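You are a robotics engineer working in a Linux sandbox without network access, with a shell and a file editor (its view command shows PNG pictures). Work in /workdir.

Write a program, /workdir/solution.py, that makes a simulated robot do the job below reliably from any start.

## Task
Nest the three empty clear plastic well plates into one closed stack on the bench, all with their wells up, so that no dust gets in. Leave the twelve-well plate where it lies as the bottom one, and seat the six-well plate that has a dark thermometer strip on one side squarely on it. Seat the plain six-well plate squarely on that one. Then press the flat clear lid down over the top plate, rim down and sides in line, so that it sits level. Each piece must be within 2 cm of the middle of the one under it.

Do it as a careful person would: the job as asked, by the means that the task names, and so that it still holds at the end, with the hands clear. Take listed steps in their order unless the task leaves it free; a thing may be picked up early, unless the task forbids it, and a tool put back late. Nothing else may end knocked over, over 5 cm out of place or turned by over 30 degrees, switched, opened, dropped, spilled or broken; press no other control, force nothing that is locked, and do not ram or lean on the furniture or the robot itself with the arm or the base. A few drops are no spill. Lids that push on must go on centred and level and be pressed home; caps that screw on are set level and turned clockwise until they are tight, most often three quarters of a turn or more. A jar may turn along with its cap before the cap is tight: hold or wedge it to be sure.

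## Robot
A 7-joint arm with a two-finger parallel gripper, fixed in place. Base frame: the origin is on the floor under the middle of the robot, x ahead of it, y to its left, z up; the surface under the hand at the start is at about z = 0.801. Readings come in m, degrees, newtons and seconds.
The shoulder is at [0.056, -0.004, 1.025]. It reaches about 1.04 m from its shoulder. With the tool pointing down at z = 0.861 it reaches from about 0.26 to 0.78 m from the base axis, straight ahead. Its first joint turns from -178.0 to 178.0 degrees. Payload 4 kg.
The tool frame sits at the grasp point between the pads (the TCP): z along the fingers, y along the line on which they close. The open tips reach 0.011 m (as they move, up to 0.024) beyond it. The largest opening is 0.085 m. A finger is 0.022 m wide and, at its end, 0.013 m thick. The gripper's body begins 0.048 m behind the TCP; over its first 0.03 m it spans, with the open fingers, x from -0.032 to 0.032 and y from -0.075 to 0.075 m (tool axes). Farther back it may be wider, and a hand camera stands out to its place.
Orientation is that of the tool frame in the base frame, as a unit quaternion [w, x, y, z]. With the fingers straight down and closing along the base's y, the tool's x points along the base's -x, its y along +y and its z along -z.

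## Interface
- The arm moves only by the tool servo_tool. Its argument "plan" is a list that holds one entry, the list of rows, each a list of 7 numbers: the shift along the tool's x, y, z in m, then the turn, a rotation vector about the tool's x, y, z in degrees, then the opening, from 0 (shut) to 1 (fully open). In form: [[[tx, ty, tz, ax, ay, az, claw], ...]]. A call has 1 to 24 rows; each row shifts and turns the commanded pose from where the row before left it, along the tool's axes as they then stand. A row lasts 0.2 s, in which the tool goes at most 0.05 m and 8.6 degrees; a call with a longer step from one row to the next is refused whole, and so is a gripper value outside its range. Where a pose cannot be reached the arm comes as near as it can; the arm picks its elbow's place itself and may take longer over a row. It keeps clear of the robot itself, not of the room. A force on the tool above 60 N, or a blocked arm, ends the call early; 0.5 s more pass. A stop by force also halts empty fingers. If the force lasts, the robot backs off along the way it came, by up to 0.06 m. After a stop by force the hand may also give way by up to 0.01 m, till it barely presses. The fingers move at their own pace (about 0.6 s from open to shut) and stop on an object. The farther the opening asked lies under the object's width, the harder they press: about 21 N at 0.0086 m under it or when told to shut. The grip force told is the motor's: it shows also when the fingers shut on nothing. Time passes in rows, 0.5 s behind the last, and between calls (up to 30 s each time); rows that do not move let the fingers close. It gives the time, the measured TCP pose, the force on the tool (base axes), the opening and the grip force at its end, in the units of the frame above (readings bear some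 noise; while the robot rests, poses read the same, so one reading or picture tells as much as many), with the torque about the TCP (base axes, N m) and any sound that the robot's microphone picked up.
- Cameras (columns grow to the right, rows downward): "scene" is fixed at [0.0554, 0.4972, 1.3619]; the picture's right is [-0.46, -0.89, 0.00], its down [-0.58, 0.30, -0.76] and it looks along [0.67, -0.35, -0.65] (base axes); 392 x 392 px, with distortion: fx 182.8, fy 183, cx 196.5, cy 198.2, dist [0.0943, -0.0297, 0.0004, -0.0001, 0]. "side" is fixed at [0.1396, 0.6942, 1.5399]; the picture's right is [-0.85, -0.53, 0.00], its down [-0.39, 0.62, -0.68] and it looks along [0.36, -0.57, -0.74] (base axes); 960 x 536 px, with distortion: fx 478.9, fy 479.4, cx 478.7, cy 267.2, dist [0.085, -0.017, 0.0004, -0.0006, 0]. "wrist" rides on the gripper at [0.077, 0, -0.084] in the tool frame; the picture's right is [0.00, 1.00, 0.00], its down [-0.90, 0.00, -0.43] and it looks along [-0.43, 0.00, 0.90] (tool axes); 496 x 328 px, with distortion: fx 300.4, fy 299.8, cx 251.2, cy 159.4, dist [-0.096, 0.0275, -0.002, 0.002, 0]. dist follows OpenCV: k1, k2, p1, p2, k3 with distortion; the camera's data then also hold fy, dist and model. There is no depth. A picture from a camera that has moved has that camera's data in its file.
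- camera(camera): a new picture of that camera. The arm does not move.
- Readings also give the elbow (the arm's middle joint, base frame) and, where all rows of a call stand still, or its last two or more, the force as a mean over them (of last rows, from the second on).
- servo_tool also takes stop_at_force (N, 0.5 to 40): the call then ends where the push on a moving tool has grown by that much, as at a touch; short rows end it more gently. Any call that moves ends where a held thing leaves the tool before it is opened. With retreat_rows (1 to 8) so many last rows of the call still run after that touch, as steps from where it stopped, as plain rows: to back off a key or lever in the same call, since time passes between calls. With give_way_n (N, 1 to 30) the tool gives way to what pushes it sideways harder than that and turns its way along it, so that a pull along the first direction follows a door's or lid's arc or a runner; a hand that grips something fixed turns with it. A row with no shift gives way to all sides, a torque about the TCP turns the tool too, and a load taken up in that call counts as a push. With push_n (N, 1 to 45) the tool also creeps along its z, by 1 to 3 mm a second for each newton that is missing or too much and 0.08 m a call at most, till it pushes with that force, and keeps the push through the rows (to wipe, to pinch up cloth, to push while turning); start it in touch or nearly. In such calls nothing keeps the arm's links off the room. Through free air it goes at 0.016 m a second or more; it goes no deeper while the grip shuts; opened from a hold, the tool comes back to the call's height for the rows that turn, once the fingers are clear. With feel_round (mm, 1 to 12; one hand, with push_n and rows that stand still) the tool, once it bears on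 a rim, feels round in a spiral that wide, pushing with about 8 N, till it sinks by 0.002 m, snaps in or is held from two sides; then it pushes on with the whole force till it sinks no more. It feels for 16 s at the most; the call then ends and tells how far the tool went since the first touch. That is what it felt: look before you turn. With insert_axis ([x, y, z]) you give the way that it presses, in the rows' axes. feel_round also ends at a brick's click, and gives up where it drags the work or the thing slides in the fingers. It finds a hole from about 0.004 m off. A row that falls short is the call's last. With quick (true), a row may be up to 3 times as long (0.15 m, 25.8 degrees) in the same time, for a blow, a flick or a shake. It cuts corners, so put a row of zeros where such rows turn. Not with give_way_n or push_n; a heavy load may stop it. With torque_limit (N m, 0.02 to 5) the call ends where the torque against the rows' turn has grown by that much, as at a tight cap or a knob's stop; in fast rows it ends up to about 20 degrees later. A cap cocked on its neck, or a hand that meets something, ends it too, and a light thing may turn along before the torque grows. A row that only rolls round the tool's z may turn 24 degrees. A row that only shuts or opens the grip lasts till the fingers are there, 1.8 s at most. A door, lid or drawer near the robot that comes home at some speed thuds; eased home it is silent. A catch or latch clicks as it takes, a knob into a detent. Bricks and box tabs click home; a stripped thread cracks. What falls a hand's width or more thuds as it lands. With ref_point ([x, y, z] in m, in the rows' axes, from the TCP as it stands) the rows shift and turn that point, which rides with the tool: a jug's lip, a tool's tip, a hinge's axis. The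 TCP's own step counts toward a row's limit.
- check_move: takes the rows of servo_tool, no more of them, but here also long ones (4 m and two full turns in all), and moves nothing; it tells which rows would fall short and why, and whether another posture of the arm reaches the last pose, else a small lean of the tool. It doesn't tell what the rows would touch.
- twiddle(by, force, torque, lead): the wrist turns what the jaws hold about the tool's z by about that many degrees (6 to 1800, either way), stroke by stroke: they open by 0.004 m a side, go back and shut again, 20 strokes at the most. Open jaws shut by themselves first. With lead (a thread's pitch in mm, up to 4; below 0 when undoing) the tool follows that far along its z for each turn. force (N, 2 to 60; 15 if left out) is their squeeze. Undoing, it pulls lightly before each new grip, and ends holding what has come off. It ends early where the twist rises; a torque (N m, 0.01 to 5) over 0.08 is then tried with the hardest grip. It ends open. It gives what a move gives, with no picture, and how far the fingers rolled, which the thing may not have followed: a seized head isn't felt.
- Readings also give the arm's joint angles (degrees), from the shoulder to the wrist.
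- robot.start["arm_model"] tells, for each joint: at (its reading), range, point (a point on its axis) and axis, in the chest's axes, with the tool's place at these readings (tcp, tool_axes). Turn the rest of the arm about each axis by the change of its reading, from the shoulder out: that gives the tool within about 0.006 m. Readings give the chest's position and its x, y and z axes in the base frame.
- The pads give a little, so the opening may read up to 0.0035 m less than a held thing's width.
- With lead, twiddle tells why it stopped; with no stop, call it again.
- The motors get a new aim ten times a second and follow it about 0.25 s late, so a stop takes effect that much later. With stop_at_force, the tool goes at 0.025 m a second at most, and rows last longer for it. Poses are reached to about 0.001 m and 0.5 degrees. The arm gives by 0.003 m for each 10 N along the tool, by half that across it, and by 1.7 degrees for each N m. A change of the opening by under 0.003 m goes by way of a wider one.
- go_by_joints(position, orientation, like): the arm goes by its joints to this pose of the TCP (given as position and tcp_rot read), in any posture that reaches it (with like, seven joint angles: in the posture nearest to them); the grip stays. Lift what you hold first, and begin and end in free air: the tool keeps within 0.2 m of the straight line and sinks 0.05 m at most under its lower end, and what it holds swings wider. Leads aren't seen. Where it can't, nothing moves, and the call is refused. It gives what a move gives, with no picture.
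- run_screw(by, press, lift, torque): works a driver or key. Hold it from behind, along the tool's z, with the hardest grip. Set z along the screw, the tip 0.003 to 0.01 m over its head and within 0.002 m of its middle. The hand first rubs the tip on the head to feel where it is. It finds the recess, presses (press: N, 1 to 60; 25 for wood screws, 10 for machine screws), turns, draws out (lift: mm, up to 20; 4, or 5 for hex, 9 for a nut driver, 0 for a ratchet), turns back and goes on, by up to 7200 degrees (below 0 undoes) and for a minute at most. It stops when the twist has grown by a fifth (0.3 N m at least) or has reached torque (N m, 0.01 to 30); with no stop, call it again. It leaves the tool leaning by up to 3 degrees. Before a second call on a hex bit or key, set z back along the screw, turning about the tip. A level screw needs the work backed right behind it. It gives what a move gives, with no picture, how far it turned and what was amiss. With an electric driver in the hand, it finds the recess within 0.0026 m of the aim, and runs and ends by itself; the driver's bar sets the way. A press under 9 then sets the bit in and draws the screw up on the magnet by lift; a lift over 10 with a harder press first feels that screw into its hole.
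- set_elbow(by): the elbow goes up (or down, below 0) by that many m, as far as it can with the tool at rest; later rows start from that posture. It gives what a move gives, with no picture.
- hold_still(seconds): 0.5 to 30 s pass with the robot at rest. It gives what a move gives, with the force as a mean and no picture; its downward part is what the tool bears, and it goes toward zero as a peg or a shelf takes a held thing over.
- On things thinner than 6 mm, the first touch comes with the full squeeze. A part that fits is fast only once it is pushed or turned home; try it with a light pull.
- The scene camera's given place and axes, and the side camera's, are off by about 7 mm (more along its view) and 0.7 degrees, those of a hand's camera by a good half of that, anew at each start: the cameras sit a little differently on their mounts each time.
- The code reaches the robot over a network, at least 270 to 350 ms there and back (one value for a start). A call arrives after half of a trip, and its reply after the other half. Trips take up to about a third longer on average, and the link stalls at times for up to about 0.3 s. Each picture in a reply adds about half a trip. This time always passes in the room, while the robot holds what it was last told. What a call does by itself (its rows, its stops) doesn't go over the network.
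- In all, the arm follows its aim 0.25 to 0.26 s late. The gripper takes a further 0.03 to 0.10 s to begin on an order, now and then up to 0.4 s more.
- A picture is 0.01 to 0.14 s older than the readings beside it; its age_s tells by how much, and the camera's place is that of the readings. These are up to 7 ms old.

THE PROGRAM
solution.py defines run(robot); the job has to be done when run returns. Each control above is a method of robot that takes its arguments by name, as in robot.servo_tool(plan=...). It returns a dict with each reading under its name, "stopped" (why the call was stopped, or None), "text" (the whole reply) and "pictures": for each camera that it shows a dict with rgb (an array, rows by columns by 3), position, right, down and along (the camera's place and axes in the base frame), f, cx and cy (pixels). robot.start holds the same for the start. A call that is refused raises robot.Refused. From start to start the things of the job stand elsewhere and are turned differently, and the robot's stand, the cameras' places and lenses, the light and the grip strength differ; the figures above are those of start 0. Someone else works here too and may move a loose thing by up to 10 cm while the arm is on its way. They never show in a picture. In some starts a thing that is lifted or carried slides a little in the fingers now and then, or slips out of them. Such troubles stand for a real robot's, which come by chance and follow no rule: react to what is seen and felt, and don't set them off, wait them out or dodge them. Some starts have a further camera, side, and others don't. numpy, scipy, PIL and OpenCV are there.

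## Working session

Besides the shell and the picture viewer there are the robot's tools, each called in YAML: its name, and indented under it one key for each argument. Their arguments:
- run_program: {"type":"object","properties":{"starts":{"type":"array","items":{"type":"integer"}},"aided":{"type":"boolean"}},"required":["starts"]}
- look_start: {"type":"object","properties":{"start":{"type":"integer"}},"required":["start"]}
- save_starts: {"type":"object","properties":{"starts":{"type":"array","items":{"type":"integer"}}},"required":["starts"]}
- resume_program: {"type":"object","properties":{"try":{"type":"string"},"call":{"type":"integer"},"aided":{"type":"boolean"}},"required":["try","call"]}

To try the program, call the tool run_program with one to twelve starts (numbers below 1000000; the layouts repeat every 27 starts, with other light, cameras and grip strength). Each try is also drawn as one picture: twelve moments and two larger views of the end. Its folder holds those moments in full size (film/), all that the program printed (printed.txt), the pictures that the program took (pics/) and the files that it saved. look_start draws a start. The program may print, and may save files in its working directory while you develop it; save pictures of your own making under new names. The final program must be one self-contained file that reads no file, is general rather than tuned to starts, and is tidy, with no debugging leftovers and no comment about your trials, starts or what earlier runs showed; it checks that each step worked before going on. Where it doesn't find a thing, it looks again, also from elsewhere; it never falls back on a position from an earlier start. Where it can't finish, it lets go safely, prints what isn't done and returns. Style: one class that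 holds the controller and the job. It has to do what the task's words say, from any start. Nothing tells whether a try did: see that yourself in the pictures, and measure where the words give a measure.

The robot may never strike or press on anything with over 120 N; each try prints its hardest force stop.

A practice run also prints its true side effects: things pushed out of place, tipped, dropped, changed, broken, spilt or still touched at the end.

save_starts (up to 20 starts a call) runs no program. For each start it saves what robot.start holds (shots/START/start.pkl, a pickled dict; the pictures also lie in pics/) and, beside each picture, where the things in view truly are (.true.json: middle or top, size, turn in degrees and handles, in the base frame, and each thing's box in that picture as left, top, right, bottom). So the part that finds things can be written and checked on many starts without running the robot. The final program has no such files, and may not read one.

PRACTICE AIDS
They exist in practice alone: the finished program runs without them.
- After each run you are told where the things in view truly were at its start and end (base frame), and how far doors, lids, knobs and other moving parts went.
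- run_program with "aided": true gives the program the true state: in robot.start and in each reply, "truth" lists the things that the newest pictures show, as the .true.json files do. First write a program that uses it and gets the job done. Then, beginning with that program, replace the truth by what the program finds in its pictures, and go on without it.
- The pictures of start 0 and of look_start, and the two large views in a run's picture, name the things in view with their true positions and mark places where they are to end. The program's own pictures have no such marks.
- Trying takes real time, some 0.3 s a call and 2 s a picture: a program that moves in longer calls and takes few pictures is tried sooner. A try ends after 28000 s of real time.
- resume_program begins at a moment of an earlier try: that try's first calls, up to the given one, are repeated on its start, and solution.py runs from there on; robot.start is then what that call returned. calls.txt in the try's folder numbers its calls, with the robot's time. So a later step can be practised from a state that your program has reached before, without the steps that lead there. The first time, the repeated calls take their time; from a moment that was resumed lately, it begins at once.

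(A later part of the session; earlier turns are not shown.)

run_program:
  starts: [1,12,20,21,7]
  aided: true

```text
start 1: the program ran to its end; ended at 283 s after 143 calls; force stops 0; side effects: none; picture: runs/032_start1/film.png
truly, at the start (base frame, m): six-well plate with thermometer strip middle [0.431, 0.394, 0.81], turned 161.0 degrees; twelve-well plate middle [0.204, 0.239, 0.81], turned 7.0 degrees; six-well plate middle [0.609, 0.132, 0.81], turned 122.0 degrees; well plate lid middle [0.479, -0.009, 0.805], turned -88.0 degrees
truly, at the end (base frame, m): six-well plate with thermometer strip middle [0.201, 0.237, 0.828], turned -173.0 degrees; twelve-well plate middle [0.201, 0.237, 0.81], turned 7.0 degrees; six-well plate middle [0.201, 0.237, 0.846], turned -173.0 degrees; well plate lid middle [0.2, 0.236, 0.854], turned 7.0 degrees; print head lever middle [0.465, 0.595, 0.994], turned to -0.0 degrees (shut 0.0, open 85.0); apply button middle [0.507, 0.311, 0.834], slid to -0.0 (shut 0.0, open 0.004); feed button middle [0.533, 0.284, 0.834], slid to -0.0 (shut 0.0, open 0.004); printer cover middle [0.608, 0.485, 1.012], turned to -0.0 degrees (shut 0.0, open 165.0); reset button middle [0.56, 0.258, 0.834], slid to -0.0 (shut 0.0, open 0.004); ribbon take-up knob middle [0.538, 0.626, 1.053], turned to 0.0 degrees (shut 0.0, open 360.0); print head middle [0.525, 0.643, 0.961], slid to -0.0 (shut 0.0, open 0.01); ribbon supply knob middle [0.605, 0.562, 1.054], turned to 0.0 degrees (shut 0.0, open 360.0); labeller power switch middle [0.586, 0.231, 0.839], turned to 60.0 degrees (shut 0.0, open 60.0); pinch roller lever middle [0.491, 0.695, 0.886], turned to 0.0 degrees (shut 0.0, open 50.0); liner rewind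 knob middle [0.639, 0.528, 0.916], turned to 0.0 degrees (shut 0.0, open 360.0); applicator pad middle [0.497, 0.723, 0.964], slid to 0.0 (shut 0.0, open 0.09)
truly, parts that move: apply button slides from 0 (shut) to 4 (open) mm: -0 at the start, -0 to -0 on the way, -0 at the end; feed button slides from 0 (shut) to 4 (open) mm: -0 at the start, -0 to -0 on the way, -0 at the end; reset button slides from 0 (shut) to 4 (open) mm: -0 at the start, -0 to -0 on the way, -0 at the end; print head lever turns from 0 (shut) to 85 (open) degrees: -0 at the start, -0 to -0 on the way, -0 at the end; labeller power switch turns from 0 (shut) to 60 (open) degrees: 60 at the start, 60 to 60 on the way, 60 at the end; printer cover turns from 0 (shut) to 165 (open) degrees: -0 at the start, -0 to -0 on the way, -0 at the end; ribbon take-up knob turns from 0 (shut) to 360 (open) degrees: 0 at the start, 0 to 0 on the way, 0 at the end; ribbon supply knob turns from 0 (shut) to 360 (open) degrees: 0 at the start, 0 to 0 on the way, 0 at the end
   inspect twelve 0.77 [198.3 240.8 800.    7. ] t0
   cal [ 1.46 -5.62  0.93] [-0.16  0.25  0.17] [0.81 0.75 0.74 0.76]
   inspect strip 0.71 [608.5 131.5 800.  121.9] t0
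   strip [0. 0.] [1.67 0.  ]
   strip [0. 0.] [2.41 0.  ]
   strip [0. 0.] [2.71 2.  ]
   strip [0. 0.] [2.71 3.73]
   inspect strip 0.74 [429.7 394.  800.  160.8] t0
   strip [0.07 0.  ] [1.74 0.75]
   strip [0.03 0.  ] [3.66 0.75]
   strip [0.03 0.29] [3.96 2.75]
   pinch 32.00
   grasp 0.79 [ -1.08  -0.04 -31.68  -0.12  -0.23  -0.17]
   inspect twelve 0.62 [202.5 239.1 800.    6.9] t0
   grasp 0.74 [ -1.02  -0.09 -31.73  -0.23  -0.26  -0.16]
   inspect twelve 0.60 [202.5 238.8 800.    6.9] t0
   grasp 0.69 [ -0.64   0.12 -38.41   0.55  -0.99  -0.14]
  112 press    [ 2.7  2.9  0.1 -0.2 -0.   0. ] F [-0.8 -0.2  4.2] M [-0.04 -0.03 -0.04] w 12.0 
   misfit 0.62 0.79 [ 0.15  0.01  0.06 -0.03 -0.19  0.02]
== stacked strip 121.1
   inspect plain 0.75 [608.4 131.6 800.  121.9] t0
   pinch 30.40
   grasp 0.82 [ -1.1   -0.06 -30.31  -0.07  -0.38  -0.1 ]
   inspect strip 0.58 [204.5 241.1 818.    7. ] t0
   grasp 0.72 [ -1.1   -0.07 -30.36  -0.17  -0.4   -0.14]
  163 press    [-2.9 -1.9  0.2 -0.2 -0.1  0.2] F [0.2 0.4 5.1] M [-0.02 -0.21  0.01] w 11.9 
   misfit 0.48 0.73 [-0.3  -0.01  0.36  0.1  -0.11 -0.02]
== stacked plain 172.3
   inspect lid 0.74 [477.9  -8.9 800.   92.2] t0
   tips 1.8 2.1 F 10.4 w 86.2
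   inspect plain 0.67 [202.5 237.8 836.    7.1] t0
   grasp 0.59 [  0.99   1.48 -18.81   0.69   0.28  -0.2 ]
  221 on       [ 0.7 -0.5 -3.1 -0.1  0.2 -0.1] F [ 0.3 -0.3  2.2] M [ 0.08  0.13 -0.01] w 86.2 
  226 rolled   [-0.3  0.8  1.5  0.1  0.1  0.3] F [-0.4  0.5 -0.4] M [-0.02 -0.01  0.03] w 84.8 
      TRUE lid [208 251 861] 6.0 t7 [0.847, 0.874] plain [203 238 846] -173.0 t0 [0.836, 0.857]
   inspect plain 0.70 [202.7 237.5 836.    7.2] t0
   inspect plain 0.57 [199.7 236.4 836.    7.3] t0
   proud 2.0 
   proud 1.7 
      TRUE lid [200 236 854] 7.0 t0 [0.849, 0.859] plain [201 237 846] -173.0 t0 [0.836, 0.857]
== stacked lid 276.7
The stack is closed.
      TRUE twelve [201 237 810] 7.0 t0 [0.8, 0.82] strip [201 237 828] -173.0 t0 [0.818, 0.838] plain [201 237 846] -173.0 t0 [0.836, 0.857] lid [200 236 854] 7.0 t0 [0.849, 0.859]

start 12: the program ran to its end; ended at 394 s after 199 calls; force stops 0; side effects: none; picture: runs/032_start12/film.png
truly, at the start (base frame, m): six-well plate with thermometer strip middle [0.295, 0.455, 0.81], turned 36.0 degrees; twelve-well plate middle [0.319, 0.161, 0.81], turned -119.0 degrees; six-well plate middle [0.589, 0.13, 0.81], turned -35.0 degrees; well plate lid middle [0.476, -0.008, 0.805], turned 28.0 degrees; feed button middle [0.533, 0.284, 0.834], slid to -0.0 (shut 0.0, open 0.004); reset button middle [0.56, 0.258, 0.834], slid to -0.0 (shut 0.0, open 0.004); apply button middle [0.507, 0.311, 0.834], slid to -0.0 (shut 0.0, open 0.004); labeller power switch middle [0.586, 0.231, 0.839], turned to 60.0 degrees (shut 0.0, open 60.0); printer cover middle [0.608, 0.485, 1.012], turned to -0.0 degrees (shut 0.0, open 165.0)
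truly, at the end (base frame, m): six-well plate with thermometer strip middle [0.315, 0.155, 0.828], turned -120.0 degrees; twelve-well plate middle [0.315, 0.155, 0.81], turned -120.0 degrees; six-well plate middle [0.315, 0.155, 0.846], turned -120.0 degrees; well plate lid middle [0.314, 0.155, 0.854], turned 60.0 degrees; apply button middle [0.507, 0.311, 0.834], slid to -0.0 (shut 0.0, open 0.004); feed button middle [0.533, 0.284, 0.834], slid to -0.0 (shut 0.0, open 0.004); reset button middle [0.56, 0.258, 0.834], slid to -0.0 (shut 0.0, open 0.004); labeller power switch middle [0.586, 0.231, 0.839], turned to 60.0 degrees (shut 0.0, open 60.0); printer cover middle [0.608, 0.485, 1.012], turned to -0.0 degrees (shut 0.0, open 165.0); print head lever middle [0.465, 0.595, 0.994], turned to -0.0 degrees (shut 0.0, open 85.0); liner rewind knob middle [0.639, 0.528, 0.916], turned to 0.0 degrees (shut 0.0, open 360.0); ribbon supply knob middle [0.605, 0.562, 1.054], turned to 0.0 degrees (shut 0.0, open 360.0); label reel middle [0.694, 0.494, 1.012], turned -45.0 degrees; ribbon take-up knob middle [0.538, 0.626, 1.053], turned to 0.0 degrees (shut 0.0, open 360.0)
truly, parts that move: feed button slides from 0 (shut) to 4 (open) mm: -0 at the start, -0 to -0 on the way, -0 at the end; reset button slides from 0 (shut) to 4 (open) mm: -0 at the start, -0 to -0 on the way, -0 at the end; apply button slides from 0 (shut) to 4 (open) mm: -0 at the start, -0 to -0 on the way, -0 at the end; labeller power switch turns from 0 (shut) to 60 (open) degrees: 60 at the start, 60 to 60 on the way, 60 at the end; printer cover turns from 0 (shut) to 165 (open) degrees: -0 at the start, -0 to -0 on the way, -0 at the end; print head lever turns from 0 (shut) to 85 (open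) degrees: -0 at the start, -0 to -0 on the way, -0 at the end; ribbon take-up knob turns from 0 (shut) to 360 (open) degrees: 0 at the start, 0 to 0 on the way, 0 at the end; ribbon supply knob turns from 0 (shut) to 360 (open) degrees: 0 at the start, 0 to 0 on the way, 0 at the end
.9 -1.1  4. ] M [-0.05 -0.02 -0.02] w 0.0 
Trying again: the move was stopped: stopped in row 2: the held thing left the tool; the commanded pose is now the measured one.
   at 119.4 [ 320.5  153.4  864.7 -119.2] 0.0
      TRUE strip [322 154 829] -119.0 t1 [0.818, 0.84] plain [589 130 810] -35.0 t0 [0.8, 0.82] lid [476  -8 805] 28.0 t0 [0.8, 0.81]
   inspect strip 0.65 [321.5 152.7 819.1  60.3] t1
   pinch 32.01
   grasp 0.62 [ -1.48  -0.66 -31.31  -0.12   0.32  -0.06]
   inspect twelve 0.59 [321.9 152.5 800.   60.2] t0
   grasp 0.66 [ -1.28  -0.62 -31.39  -0.1    0.12  -0.09]
  168 press    [-3.4 -2.3  2.4  0.  -0.1 -0.2] F [0.5 0.2 4.6] M [ 0.01 -0.03 -0.02] w 13.1 
  170 press    [-5.5 -4.   2.1 -0.1 -0.  -0.3] F [0.7 0.5 4.2] M [ 0.03 -0.05  0.  ] w 12.3 
   inspect twelve 0.57 [321.4 156.2 800.   60.1] t0
   grasp 0.67 [ -1.08  -0.57 -31.32   0.02   0.21  -0.24]
   inspect twelve 0.59 [321.4 156.2 800.   60.2] t0
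   grasp 0.67 [ -0.46  -0.9  -37.88  -1.08   0.63  -0.26]
  195 press    [-2.3 -4.8  0.7 -0.1 -0.   0.2] F [ 0.8 -0.3  4.5] M [ 0.07  0.05 -0.02] w 12.1 
   misfit 0.52 0.65 [0.02 0.06 0.19 0.1  0.05 0.01]
== stacked strip 204.7
   inspect plain 0.70 [588.6 129.2 800.  144.5] t0
   pinch 32.10
   grasp 0.79 [  0.03  -0.62 -31.84   0.07   0.19  -0.27]
   inspect strip 0.51 [320.  154.6 818.   60.3] t0
   grasp 0.67 [ -0.59  -0.81 -39.04  -0.78   1.6   -0.28]
  276 press    [ 3.3  3.4  0.5  0.1  0.  -0. ] F [-0.1 -0.6  4.2] M [-0.04 -0.06 -0.02] w 11.9 
   misfit 0.40 0.66 [-0.17  0.04  0.47  0.2   0.09  0.01]
== stacked plain 284.7
   inspect lid 0.75 [475.6  -7.9 800.   27.4] t0
   tips 1.4 1.4 F 22.4 w 85.9
   inspect plain 0.56 [317.4 154.7 836.   60.2] t0
   grasp 0.50 [ -6.3    0.79 -17.44   2.14   0.     0.12]
  333 on       [-0.7  0.6 -3.4 -0.  -0.1  0.1] F [0.2 0.3 0.4] M [-0.01 -0.01  0.05] w 85.9 
  339 rolled   [-1.7  0.9 -0.2 -0.2  0.3  0.2] F [-0.9  0.7 -0.7] M [-0.04 -0.01 -0.01] w 85.1 
      TRUE lid [330 148 857] 60.0 t7 [0.847, 0.867] plain [317 155 846] -120.0 t0 [0.836, 0.857]
   inspect plain 0.50 [316.7 154.8 836.   60.1] t0
   inspect plain 0.52 [314.3 154.2 836.   59.7] t0
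   proud 2.0 
   proud 1.7 
      TRUE lid [314 155 854] 60.0 t0 [0.849, 0.859] plain [315 155 846] -120.0 t0 [0.836, 0.857]
== stacked lid 389.3
The stack is closed.
      TRUE twelve [315 155 810] -120.0 t0 [0.8, 0.82] strip [315 155 828] -120.0 t0 [0.818, 0.838] plain [315 155 846] -120.0 t0 [0.836, 0.857] lid [314 155 854] 60.0 t0 [0.849, 0.859]

start 20: the program ran to its end; ended at 389 s after 161 calls; force stops 0; side effects: none; picture: runs/032_start20/film.png
truly, at the start (base frame, m): six-well plate with thermometer strip middle [0.61, -0.064, 0.811], turned 3.0 degrees; twelve-well plate middle [0.364, -0.055, 0.81], turned -74.0 degrees; six-well plate middle [0.628, -0.347, 0.811], turned -83.0 degrees; well plate lid middle [0.411, -0.655, 0.805], turned -176.0 degrees; apply button middle [0.628, -0.139, 0.834], slid to -0.0 (shut 0.0, open 0.004); feed button middle [0.628, -0.177, 0.834], slid to -0.0 (shut 0.0, open 0.004); reset button middle [0.628, -0.214, 0.834], slid to -0.0 (shut 0.0, open 0.004); labeller power switch middle [0.628, -0.251, 0.839], turned to 60.0 degrees (shut 0.0, open 60.0); printer cover middle [0.823, -0.087, 1.012], turned to -0.0 degrees (shut 0.0, open 165.0); print head lever middle [0.8, 0.092, 0.994], turned to -0.0 degrees (shut 0.0, open 85.0); ribbon supply knob middle [0.875, -0.031, 1.054], turned to 0.0 degrees (shut 0.0, open 360.0); ribbon take-up knob middle [0.873, 0.062, 1.053], turned to 0.0 degrees (shut 0.0, open 360.0)
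truly, at the end (base frame, m): six-well plate with thermometer strip middle [0.61, -0.064, 0.811], turned 3.0 degrees; twelve-well plate middle [0.364, -0.055, 0.81], turned -74.0 degrees; six-well plate middle [0.628, -0.347, 0.811], turned -83.0 degrees; well plate lid middle [0.411, -0.655, 0.805], turned -176.0 degrees; reset button middle [0.628, -0.214, 0.834], slid to -0.0 (shut 0.0, open 0.004); feed button middle [0.628, -0.177, 0.834], slid to -0.0 (shut 0.0, open 0.004); labeller power switch middle [0.628, -0.251, 0.839], turned to 60.0 degrees (shut 0.0, open 60.0); apply button middle [0.628, -0.139, 0.834], slid to -0.0 (shut 0.0, open 0.004); printer cover middle [0.823, -0.087, 1.012], turned to -0.0 degrees (shut 0.0, open 165.0); label reel middle [0.89, -0.142, 1.012], turned -90.0 degrees; liner rewind knob middle [0.875, -0.079, 0.916], turned to 0.0 degrees (shut 0.0, open 360.0); print head lever middle [0.8, 0.092, 0.994], turned to -0.0 degrees (shut 0.0, open 85.0); ribbon supply knob middle [0.875, -0.031, 1.054], turned to 0.0 degrees (shut 0.0, open 360.0)
truly, parts that move: apply button slides from 0 (shut) to 4 (open) mm: -0 at the start, -0 to -0 on the way, -0 at the end; feed button slides from 0 (shut) to 4 (open) mm: -0 at the start, -0 to -0 on the way, -0 at the end; reset button slides from 0 (shut) to 4 (open) mm: -0 at the start, -0 to -0 on the way, -0 at the end; labeller power switch turns from 0 (shut) to 60 (open) degrees: 60 at the start, 60 to 60 on the way, 60 at the end; printer cover turns from 0 (shut) to 165 (open) degrees: -0 at the start, -0 to -0 on the way, -0 at the end; print head lever turns from 0 (shut) to 85 (open) degrees: -0 at the start, -0 to -0 on the way, -0 at the end; ribbon supply knob turns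 from 0 (shut) to 360 (open) degrees: 0 at the start, 0 to 0 on the way, 0 at the end; ribbon take-up knob turns from 0 (shut) to 360 (open) degrees: 0 at the start, 0 to 0 on the way, 0 at the end
   inspect twelve 0.71 [365.  -54.3 800.  106.5] t0
   cal [ 1.35  1.33 -6.82] [-0.19 -0.08 -0.15] [0.69 0.59 0.65 0.78]
   inspect strip 0.49 [610.2 -64.4 800.    3. ] t0
   strip [0. 0.] [1.04 0.85]
   strip [0. 0.] [3.04 0.85]
   strip [0.   0.01] [3.09 2.85]
   inspect strip 0.57 [ 627.9 -347.3  800.    97.4] t0
   strip [0. 0.] [3.34 0.  ]
   strip [0. 0.] [4.99 0.  ]
   strip [0. 0.] [5.05 2.  ]
   strip [0. 0.] [5.05 3.34]
   inspect strip 0.68 [610.7 -64.1 800.    3.2] t0
   strip [0.01 0.  ] [2.95 2.88]
   inspect strip 0.57 [ 628.  -347.2  800.    97.3] t0
   strip [0. 0.] [2.12 2.57]
   inspect strip 0.66 [610.6 -64.2 800.    3.2] t0
   strip [0. 0.] [3.   1.23]
   strip [0. 0.] [5.   1.37]
   strip [0. 0.] [5.   3.37]
   inspect strip 0.57 [ 627.9 -347.3  800.    97.4] t0
   strip [0. 0.] [1.09 0.75]
   strip [0. 0.] [2.6  0.75]
   strip [0. 0.] [2.63 2.75]
   inspect strip 0.68 [610.6 -64.1 800.    3.2] t0
   strip [0. 0.] [0.96 1.33]
   strip [0. 0.] [0.96 1.48]
   strip [0. 0.] [0.96 3.48]
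   strip [0. 0.] [2.96 3.48]
   inspect strip 0.56 [ 628.  -347.3  800.    97.3] t0
   strip [0. 0.] [5.6  3.48]
   inspect strip 0.68 [610.7 -64.1 800.    3.2] t0
   strip [0. 0.] [3.9  3.94]
Not finished, since the six-well plate with the strip was not found. Not on the stack: six-well plate with the strip, plain six-well plate, lid.
      TRUE twelve [364 -55 810] -74.0 t0 [0.8, 0.82] strip [610 -64 811] 3.0 t1 [0.8, 0.822] plain [ 628 -347  811] -83.0 t1 [0.8, 0.822] lid [ 411 -655  805] -176.0 t0 [0.8, 0.81]

start 21: the program ran to its end; ended at 341 s after 167 calls; force stops 0; side effects: none; picture: runs/032_start21/film.png
truly, at the start (base frame, m): six-well plate with thermometer strip middle [0.49, 0.481, 0.81], turned -104.0 degrees; twelve-well plate middle [0.417, 0.143, 0.81], turned 52.0 degrees; six-well plate middle [0.757, 0.155, 0.81], turned -36.0 degrees; well plate lid middle [0.762, -0.118, 0.805], turned 143.0 degrees; apply button middle [0.613, 0.346, 0.834], slid to -0.0 (shut 0.0, open 0.004); feed button middle [0.639, 0.32, 0.834], slid to -0.0 (shut 0.0, open 0.004); reset button middle [0.666, 0.293, 0.834], slid to -0.0 (shut 0.0, open 0.004); labeller power switch middle [0.692, 0.267, 0.839], turned to 60.0 degrees (shut 0.0, open 60.0); printer cover middle [0.714, 0.521, 1.012], turned to -0.0 degrees (shut 0.0, open 165.0); print head lever middle [0.571, 0.631, 0.994], turned to -0.0 degrees (shut 0.0, open 85.0); ribbon supply knob middle [0.711, 0.597, 1.054], turned to 0.0 degrees (shut 0.0, open 360.0); liner rewind knob middle [0.745, 0.563, 0.916], turned to 0.0 degrees (shut 0.0, open 360.0); label reel middle [0.8, 0.529, 1.012], turned -45.0 degrees; ribbon take-up knob middle [0.644, 0.661, 1.053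], turned to 0.0 degrees (shut 0.0, open 360.0); print head middle [0.632, 0.678, 0.961], slid to -0.0 (shut 0.0, open 0.01)
truly, at the end (base frame, m): six-well plate with thermometer strip middle [0.417, 0.137, 0.828], turned -128.0 degrees; twelve-well plate middle [0.417, 0.137, 0.81], turned 52.0 degrees; six-well plate middle [0.417, 0.136, 0.846], turned -128.0 degrees; well plate lid middle [0.416, 0.136, 0.854], turned 52.0 degrees; feed button middle [0.639, 0.32, 0.834], slid to -0.0 (shut 0.0, open 0.004); reset button middle [0.666, 0.293, 0.834], slid to -0.0 (shut 0.0, open 0.004); apply button middle [0.613, 0.346, 0.834], slid to -0.0 (shut 0.0, open 0.004); labeller power switch middle [0.692, 0.267, 0.839], turned to 60.0 degrees (shut 0.0, open 60.0); printer cover middle [0.714, 0.521, 1.012], turned to -0.0 degrees (shut 0.0, open 165.0)
truly, parts that move: apply button slides from 0 (shut) to 4 (open) mm: -0 at the start, -0 to -0 on the way, -0 at the end; feed button slides from 0 (shut) to 4 (open) mm: -0 at the start, -0 to -0 on the way, -0 at the end; reset button slides from 0 (shut) to 4 (open) mm: -0 at the start, -0 to -0 on the way, -0 at the end; labeller power switch turns from 0 (shut) to 60 (open) degrees: 60 at the start, 60 to 60 on the way, 60 at the end; printer cover turns from 0 (shut) to 165 (open) degrees: -0 at the start, -0 to -0 on the way, -0 at the end; print head lever turns from 0 (shut) to 85 (open) degrees: -0 at the start, -0 to -0 on the way, -0 at the end; ribbon supply knob turns from 0 (shut) to 360 (open) degrees: 0 at the start, 0 to 0 on the way, 0 at the end; liner rewind knob turns from 0 (shut) to 360 (open) degrees: 0 at the start, 0 to 0 on the way, 0 at the end
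   inspect twelve 0.74 [418.5 140.1 800.   52.2] t0
   cal [-3.14 -0.55 -2.19] [-0.02 -0.11 -0.33] [0.73 0.67 0.65 0.76]
   inspect strip 0.84 [490.6 481.4 800.   76.3] t0
   strip [0.   0.18] [1.14 1.01]
   strip [0.   0.19] [3.14 1.09]
   strip [0.   0.19] [3.14 1.09]
   strip [0.   0.28] [5.14 1.86]
   strip [0.   0.27] [5.14 1.91]
   pinch 31.00
   grasp 0.80 [ -1.07   0.46 -31.05   0.09   0.57   0.42]
   inspect twelve 0.63 [417.1 143.3 800.   52.5] t0
   grasp 0.73 [ -0.94   0.51 -31.04   0.12   0.59   0.16]
   93 press    [-1.  -1.9 -0.  -0.2 -0.1  0.2] F [0.2 1.7 4.3] M [-0.01 -0.03  0.  ] w 12.6 
   misfit 0.60 0.77 [ 0.02 -0.   -0.06  0.07  0.36  0.01]
== stacked strip 101.5
   inspect plain 0.65 [756.9 155.5 800.  144. ] t0
  157 slid     [ 0.1  0.   1.   0.   0.  -0. ] F [2.  0.8 3.3] M [ 0.02  0.02 -0.03] w 0.2 
   inspect plain 0.74 [704.4 143.3 800.  142.2] t0
   pinch 31.50
   grasp 0.80 [  0.15   0.52 -31.49   0.33   0.31   0.26]
   inspect strip 0.54 [418.5 140.3 818.   52.5] t0
   grasp 0.66 [  0.24   0.53 -31.4    0.19   0.23   0.22]
  198 press    [2.  2.9 0.3 0.1 0.  0. ] F [-0.5 -0.8  4.7] M [ 0.06  0.06 -0.  ] w 12.3 
   misfit 0.43 0.71 [-0.17  0.11  0.23 -0.02  0.17  0.14]
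== stacked plain 207.1
   inspect lid 0.76 [ 761.2 -117.5  800.   143.6] t0
  224 slid     [ 0.1 -0.   0.8  0.  -0.  -0. ] F [ 1.7 -0.4  2.7] M [-0.    0.04  0.03] w 0.1 
   inspect lid 0.77 [739.1 -99.1 800.  143.4] t0
   tips 2.4 2.1 F 16.9 w 85.9
   inspect plain 0.63 [418.4 137.3 836.   52.5] t0
   grasp 0.53 [ -2.29   2.15 -18.65   1.36   0.16  -0.2 ]
  283 on       [ 0.1 -0.6 -3.4 -0.2  0.   0.1] F [ 0.3 -0.4  2.2] M [-0.16 -0.02  0.01] w 85.9 
  288 rolled   [-0.5  0.9  1.2  0.2  0.1 -0.2] F [ 0.4 -0.2  0. ] M [-0.01 -0.01  0.01] w 85.3 
      TRUE lid [427 130 857] 52.0 t6 [0.848, 0.867] plain [418 138 846] -128.0 t0 [0.836, 0.857]
   inspect plain 0.52 [417.8 137.8 836.   52.5] t0
   inspect plain 0.57 [416.3 136.1 836.   52.3] t0
   proud 1.9 
   proud 1.6 
      TRUE lid [416 136 854] 52.0 t0 [0.849, 0.859] plain [417 136 846] -128.0 t0 [0.836, 0.857]
== stacked lid 336.5
The stack is closed.
      TRUE twelve [417 137 810] 52.0 t0 [0.8, 0.82] strip [417 137 828] -128.0 t0 [0.818, 0.838] plain [417 136 846] -128.0 t0 [0.836, 0.857] lid [416 136 854] 52.0 t0 [0.849, 0.859]

start 7: the program ran to its end; ended at 357 s after 172 calls; force stops 0; side effects: none; picture: runs/032_start7/film.png
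truly, at the start (base frame, m): six-well plate with thermometer strip middle [0.482, 0.474, 0.81], turned 92.0 degrees; twelve-well plate middle [0.346, 0.287, 0.81], turned 6.0 degrees; six-well plate middle [0.721, 0.153, 0.81], turned 28.0 degrees; well plate lid middle [0.53, 0.113, 0.805], turned -64.0 degrees; apply button middle [0.613, 0.346, 0.834], slid to -0.0 (shut 0.0, open 0.004); feed button middle [0.639, 0.32, 0.834], slid to -0.0 (shut 0.0, open 0.004); reset button middle [0.666, 0.293, 0.834], slid to -0.0 (shut 0.0, open 0.004); labeller power switch middle [0.692, 0.267, 0.839], turned to 60.0 degrees (shut 0.0, open 60.0)
truly, at the end (base frame, m): six-well plate with thermometer strip middle [0.345, 0.284, 0.828], turned -174.0 degrees; twelve-well plate middle [0.345, 0.284, 0.81], turned 6.0 degrees; six-well plate middle [0.345, 0.284, 0.846], turned -174.0 degrees; well plate lid middle [0.344, 0.284, 0.854], turned 6.0 degrees; apply button middle [0.613, 0.346, 0.834], slid to -0.0 (shut 0.0, open 0.004); feed button middle [0.639, 0.32, 0.834], slid to -0.0 (shut 0.0, open 0.004); reset button middle [0.666, 0.293, 0.834], slid to -0.0 (shut 0.0, open 0.004); labeller power switch middle [0.692, 0.267, 0.839], turned to 60.0 degrees (shut 0.0, open 60.0); print head lever middle [0.571, 0.631, 0.994], turned to -0.0 degrees (shut 0.0, open 85.0); printer cover middle [0.714, 0.521, 1.012], turned to -0.0 degrees (shut 0.0, open 165.0); ribbon take-up knob middle [0.644, 0.661, 1.053], turned to 0.0 degrees (shut 0.0, open 360.0); ribbon supply knob middle [0.711, 0.597, 1.054], turned to 0.0 degrees (shut 0.0, open 360.0); print head middle [0.632, 0.678, 0.961], slid to -0.0 (shut 0.0, open 0.01)
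truly, parts that move: apply button slides from 0 (shut) to 4 (open) mm: -0 at the start, -0 to -0 on the way, -0 at the end; feed button slides from 0 (shut) to 4 (open) mm: -0 at the start, -0 to -0 on the way, -0 at the end; reset button slides from 0 (shut) to 4 (open) mm: -0 at the start, -0 to -0 on the way, -0 at the end; labeller power switch turns from 0 (shut) to 60 (open) degrees: 60 at the start, 60 to 60 on the way, 60 at the end; print head lever turns from 0 (shut) to 85 (open) degrees: -0 at the start, -0 to -0 on the way, -0 at the end; printer cover turns from 0 (shut) to 165 (open) degrees: -0 at the start, -0 to -0 on the way, -0 at the end; print head slides from 0 (shut) to 10 (open) mm: -0 at the start, -0 to -0 on the way, -0 at the end; liner rewind knob turns from 0 (shut) to 360 (open) degrees: 0 at the start, 0 to 0 on the way, 0 at the end
   inspect twelve 0.80 [344.9 287.  800.    6.2] t0
   cal [-0.12 -0.12 -0.93] [-0.41 -0.01  0.15] [0.69 0.75 0.62 0.74]
   inspect strip 0.74 [481.6 474.5 800.   91.7] t0
   strip [0.29 0.  ] [1.54 0.72]
   strip [0.35 0.  ] [3.54 1.07]
   pinch 30.70
   grasp 0.71 [ -2.01   0.59 -30.7   -0.15  -0.09   0.07]
   inspect twelve 0.57 [345.3 286.9 800.    6.1] t0
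   grasp 0.69 [ -0.28   0.68 -34.43   0.03  -0.38   0.16]
   85 press    [-3.2 -4.3  0.5 -0.2  0.1  0.1] F [0.6 0.7 4.7] M [-0.04 -0.17  0.05] w 11.8 
   misfit 0.52 0.67 [-0.09 -0.    0.46  0.01 -0.1   0.03]
== stacked strip 95.4
   inspect plain 0.84 [720.9 153.7 800.   27.6] t0
   pinch 31.10
   grasp 0.75 [  0.22   0.55 -31.06  -0.27  -0.06   0.1 ]
Trying again: the move was stopped: stopped in row 8: the held thing left the tool; the commanded pose is now the measured one.
   at 160.9 [614.9 129.  908.1  27.7] 0.0
      TRUE strip [346 288 828] -174.0 t0 [0.818, 0.838] plain [653 141 810] 22.0 t0 [0.8, 0.82] lid [530 113 805] -64.0 t0 [0.8, 0.81]
   inspect plain 0.73 [653.4 141.6 800.   22.1] t0
   inspect plain 0.80 [653.4 141.6 800.   22.2] t0
   pinch 29.70
   grasp 0.78 [ -1.41   0.57 -29.59  -0.21  -0.1   -0.  ]
   inspect strip 0.51 [345.3 288.7 818.    6.2] t0
   grasp 0.69 [ -0.37   0.67 -32.43   0.02  -0.3    0.12]
  204 press    [ 1.2  3.3  0.6 -0.2  0.1 -0.1] F [-1.4 -1.   4.8] M [ 0.12 -0.13  0.01] w 12.0 
   misfit 0.37 0.69 [-0.61 -0.05  0.83 -0.02 -0.04 -0.08]
== stacked plain 213.9
   inspect lid 0.65 [529.9 113.8 800.  115.7] t0
   tips 1.9 1.6 F 18.2 w 86.1
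   inspect plain 0.52 [343.8 289.  836.    6.1] t0
   grasp 0.69 [ -1.82   0.58 -13.68   0.71  -0.99   0.2 ]
  291 on       [-0.9  0.3  1.1  0.3 -0.1  0.4] F [-0.  -0.4  2.3] M [ 0.07 -0.03 -0.02] w 86.1 
  297 rolled   [-2.   0.2 -1.7 -0.2 -0.1  0.4] F [-0.2 -0.5  0.3] M [ 0.04 -0.01  0.01] w 85.2 
      TRUE lid [348 303 860] 5.0 t7 [0.847, 0.874] plain [345 286 846] -174.0 t0 [0.836, 0.857]
   inspect plain 0.54 [344.3 286.6 836.    5.8] t0
   inspect plain 0.51 [344.  284.5 836.    6.2] t0
   proud 2.0 
   proud 1.7 
      TRUE lid [344 284 854] 6.0 t0 [0.849, 0.859] plain [345 284 846] -174.0 t0 [0.836, 0.857]
== stacked lid 351.7
The stack is closed.
      TRUE twelve [345 284 810] 6.0 t0 [0.8, 0.82] strip [345 284 828] -174.0 t0 [0.818, 0.838] plain [345 284 846] -174.0 t0 [0.836, 0.857] lid [344 284 854] 6.0 t0 [0.849, 0.859]
```

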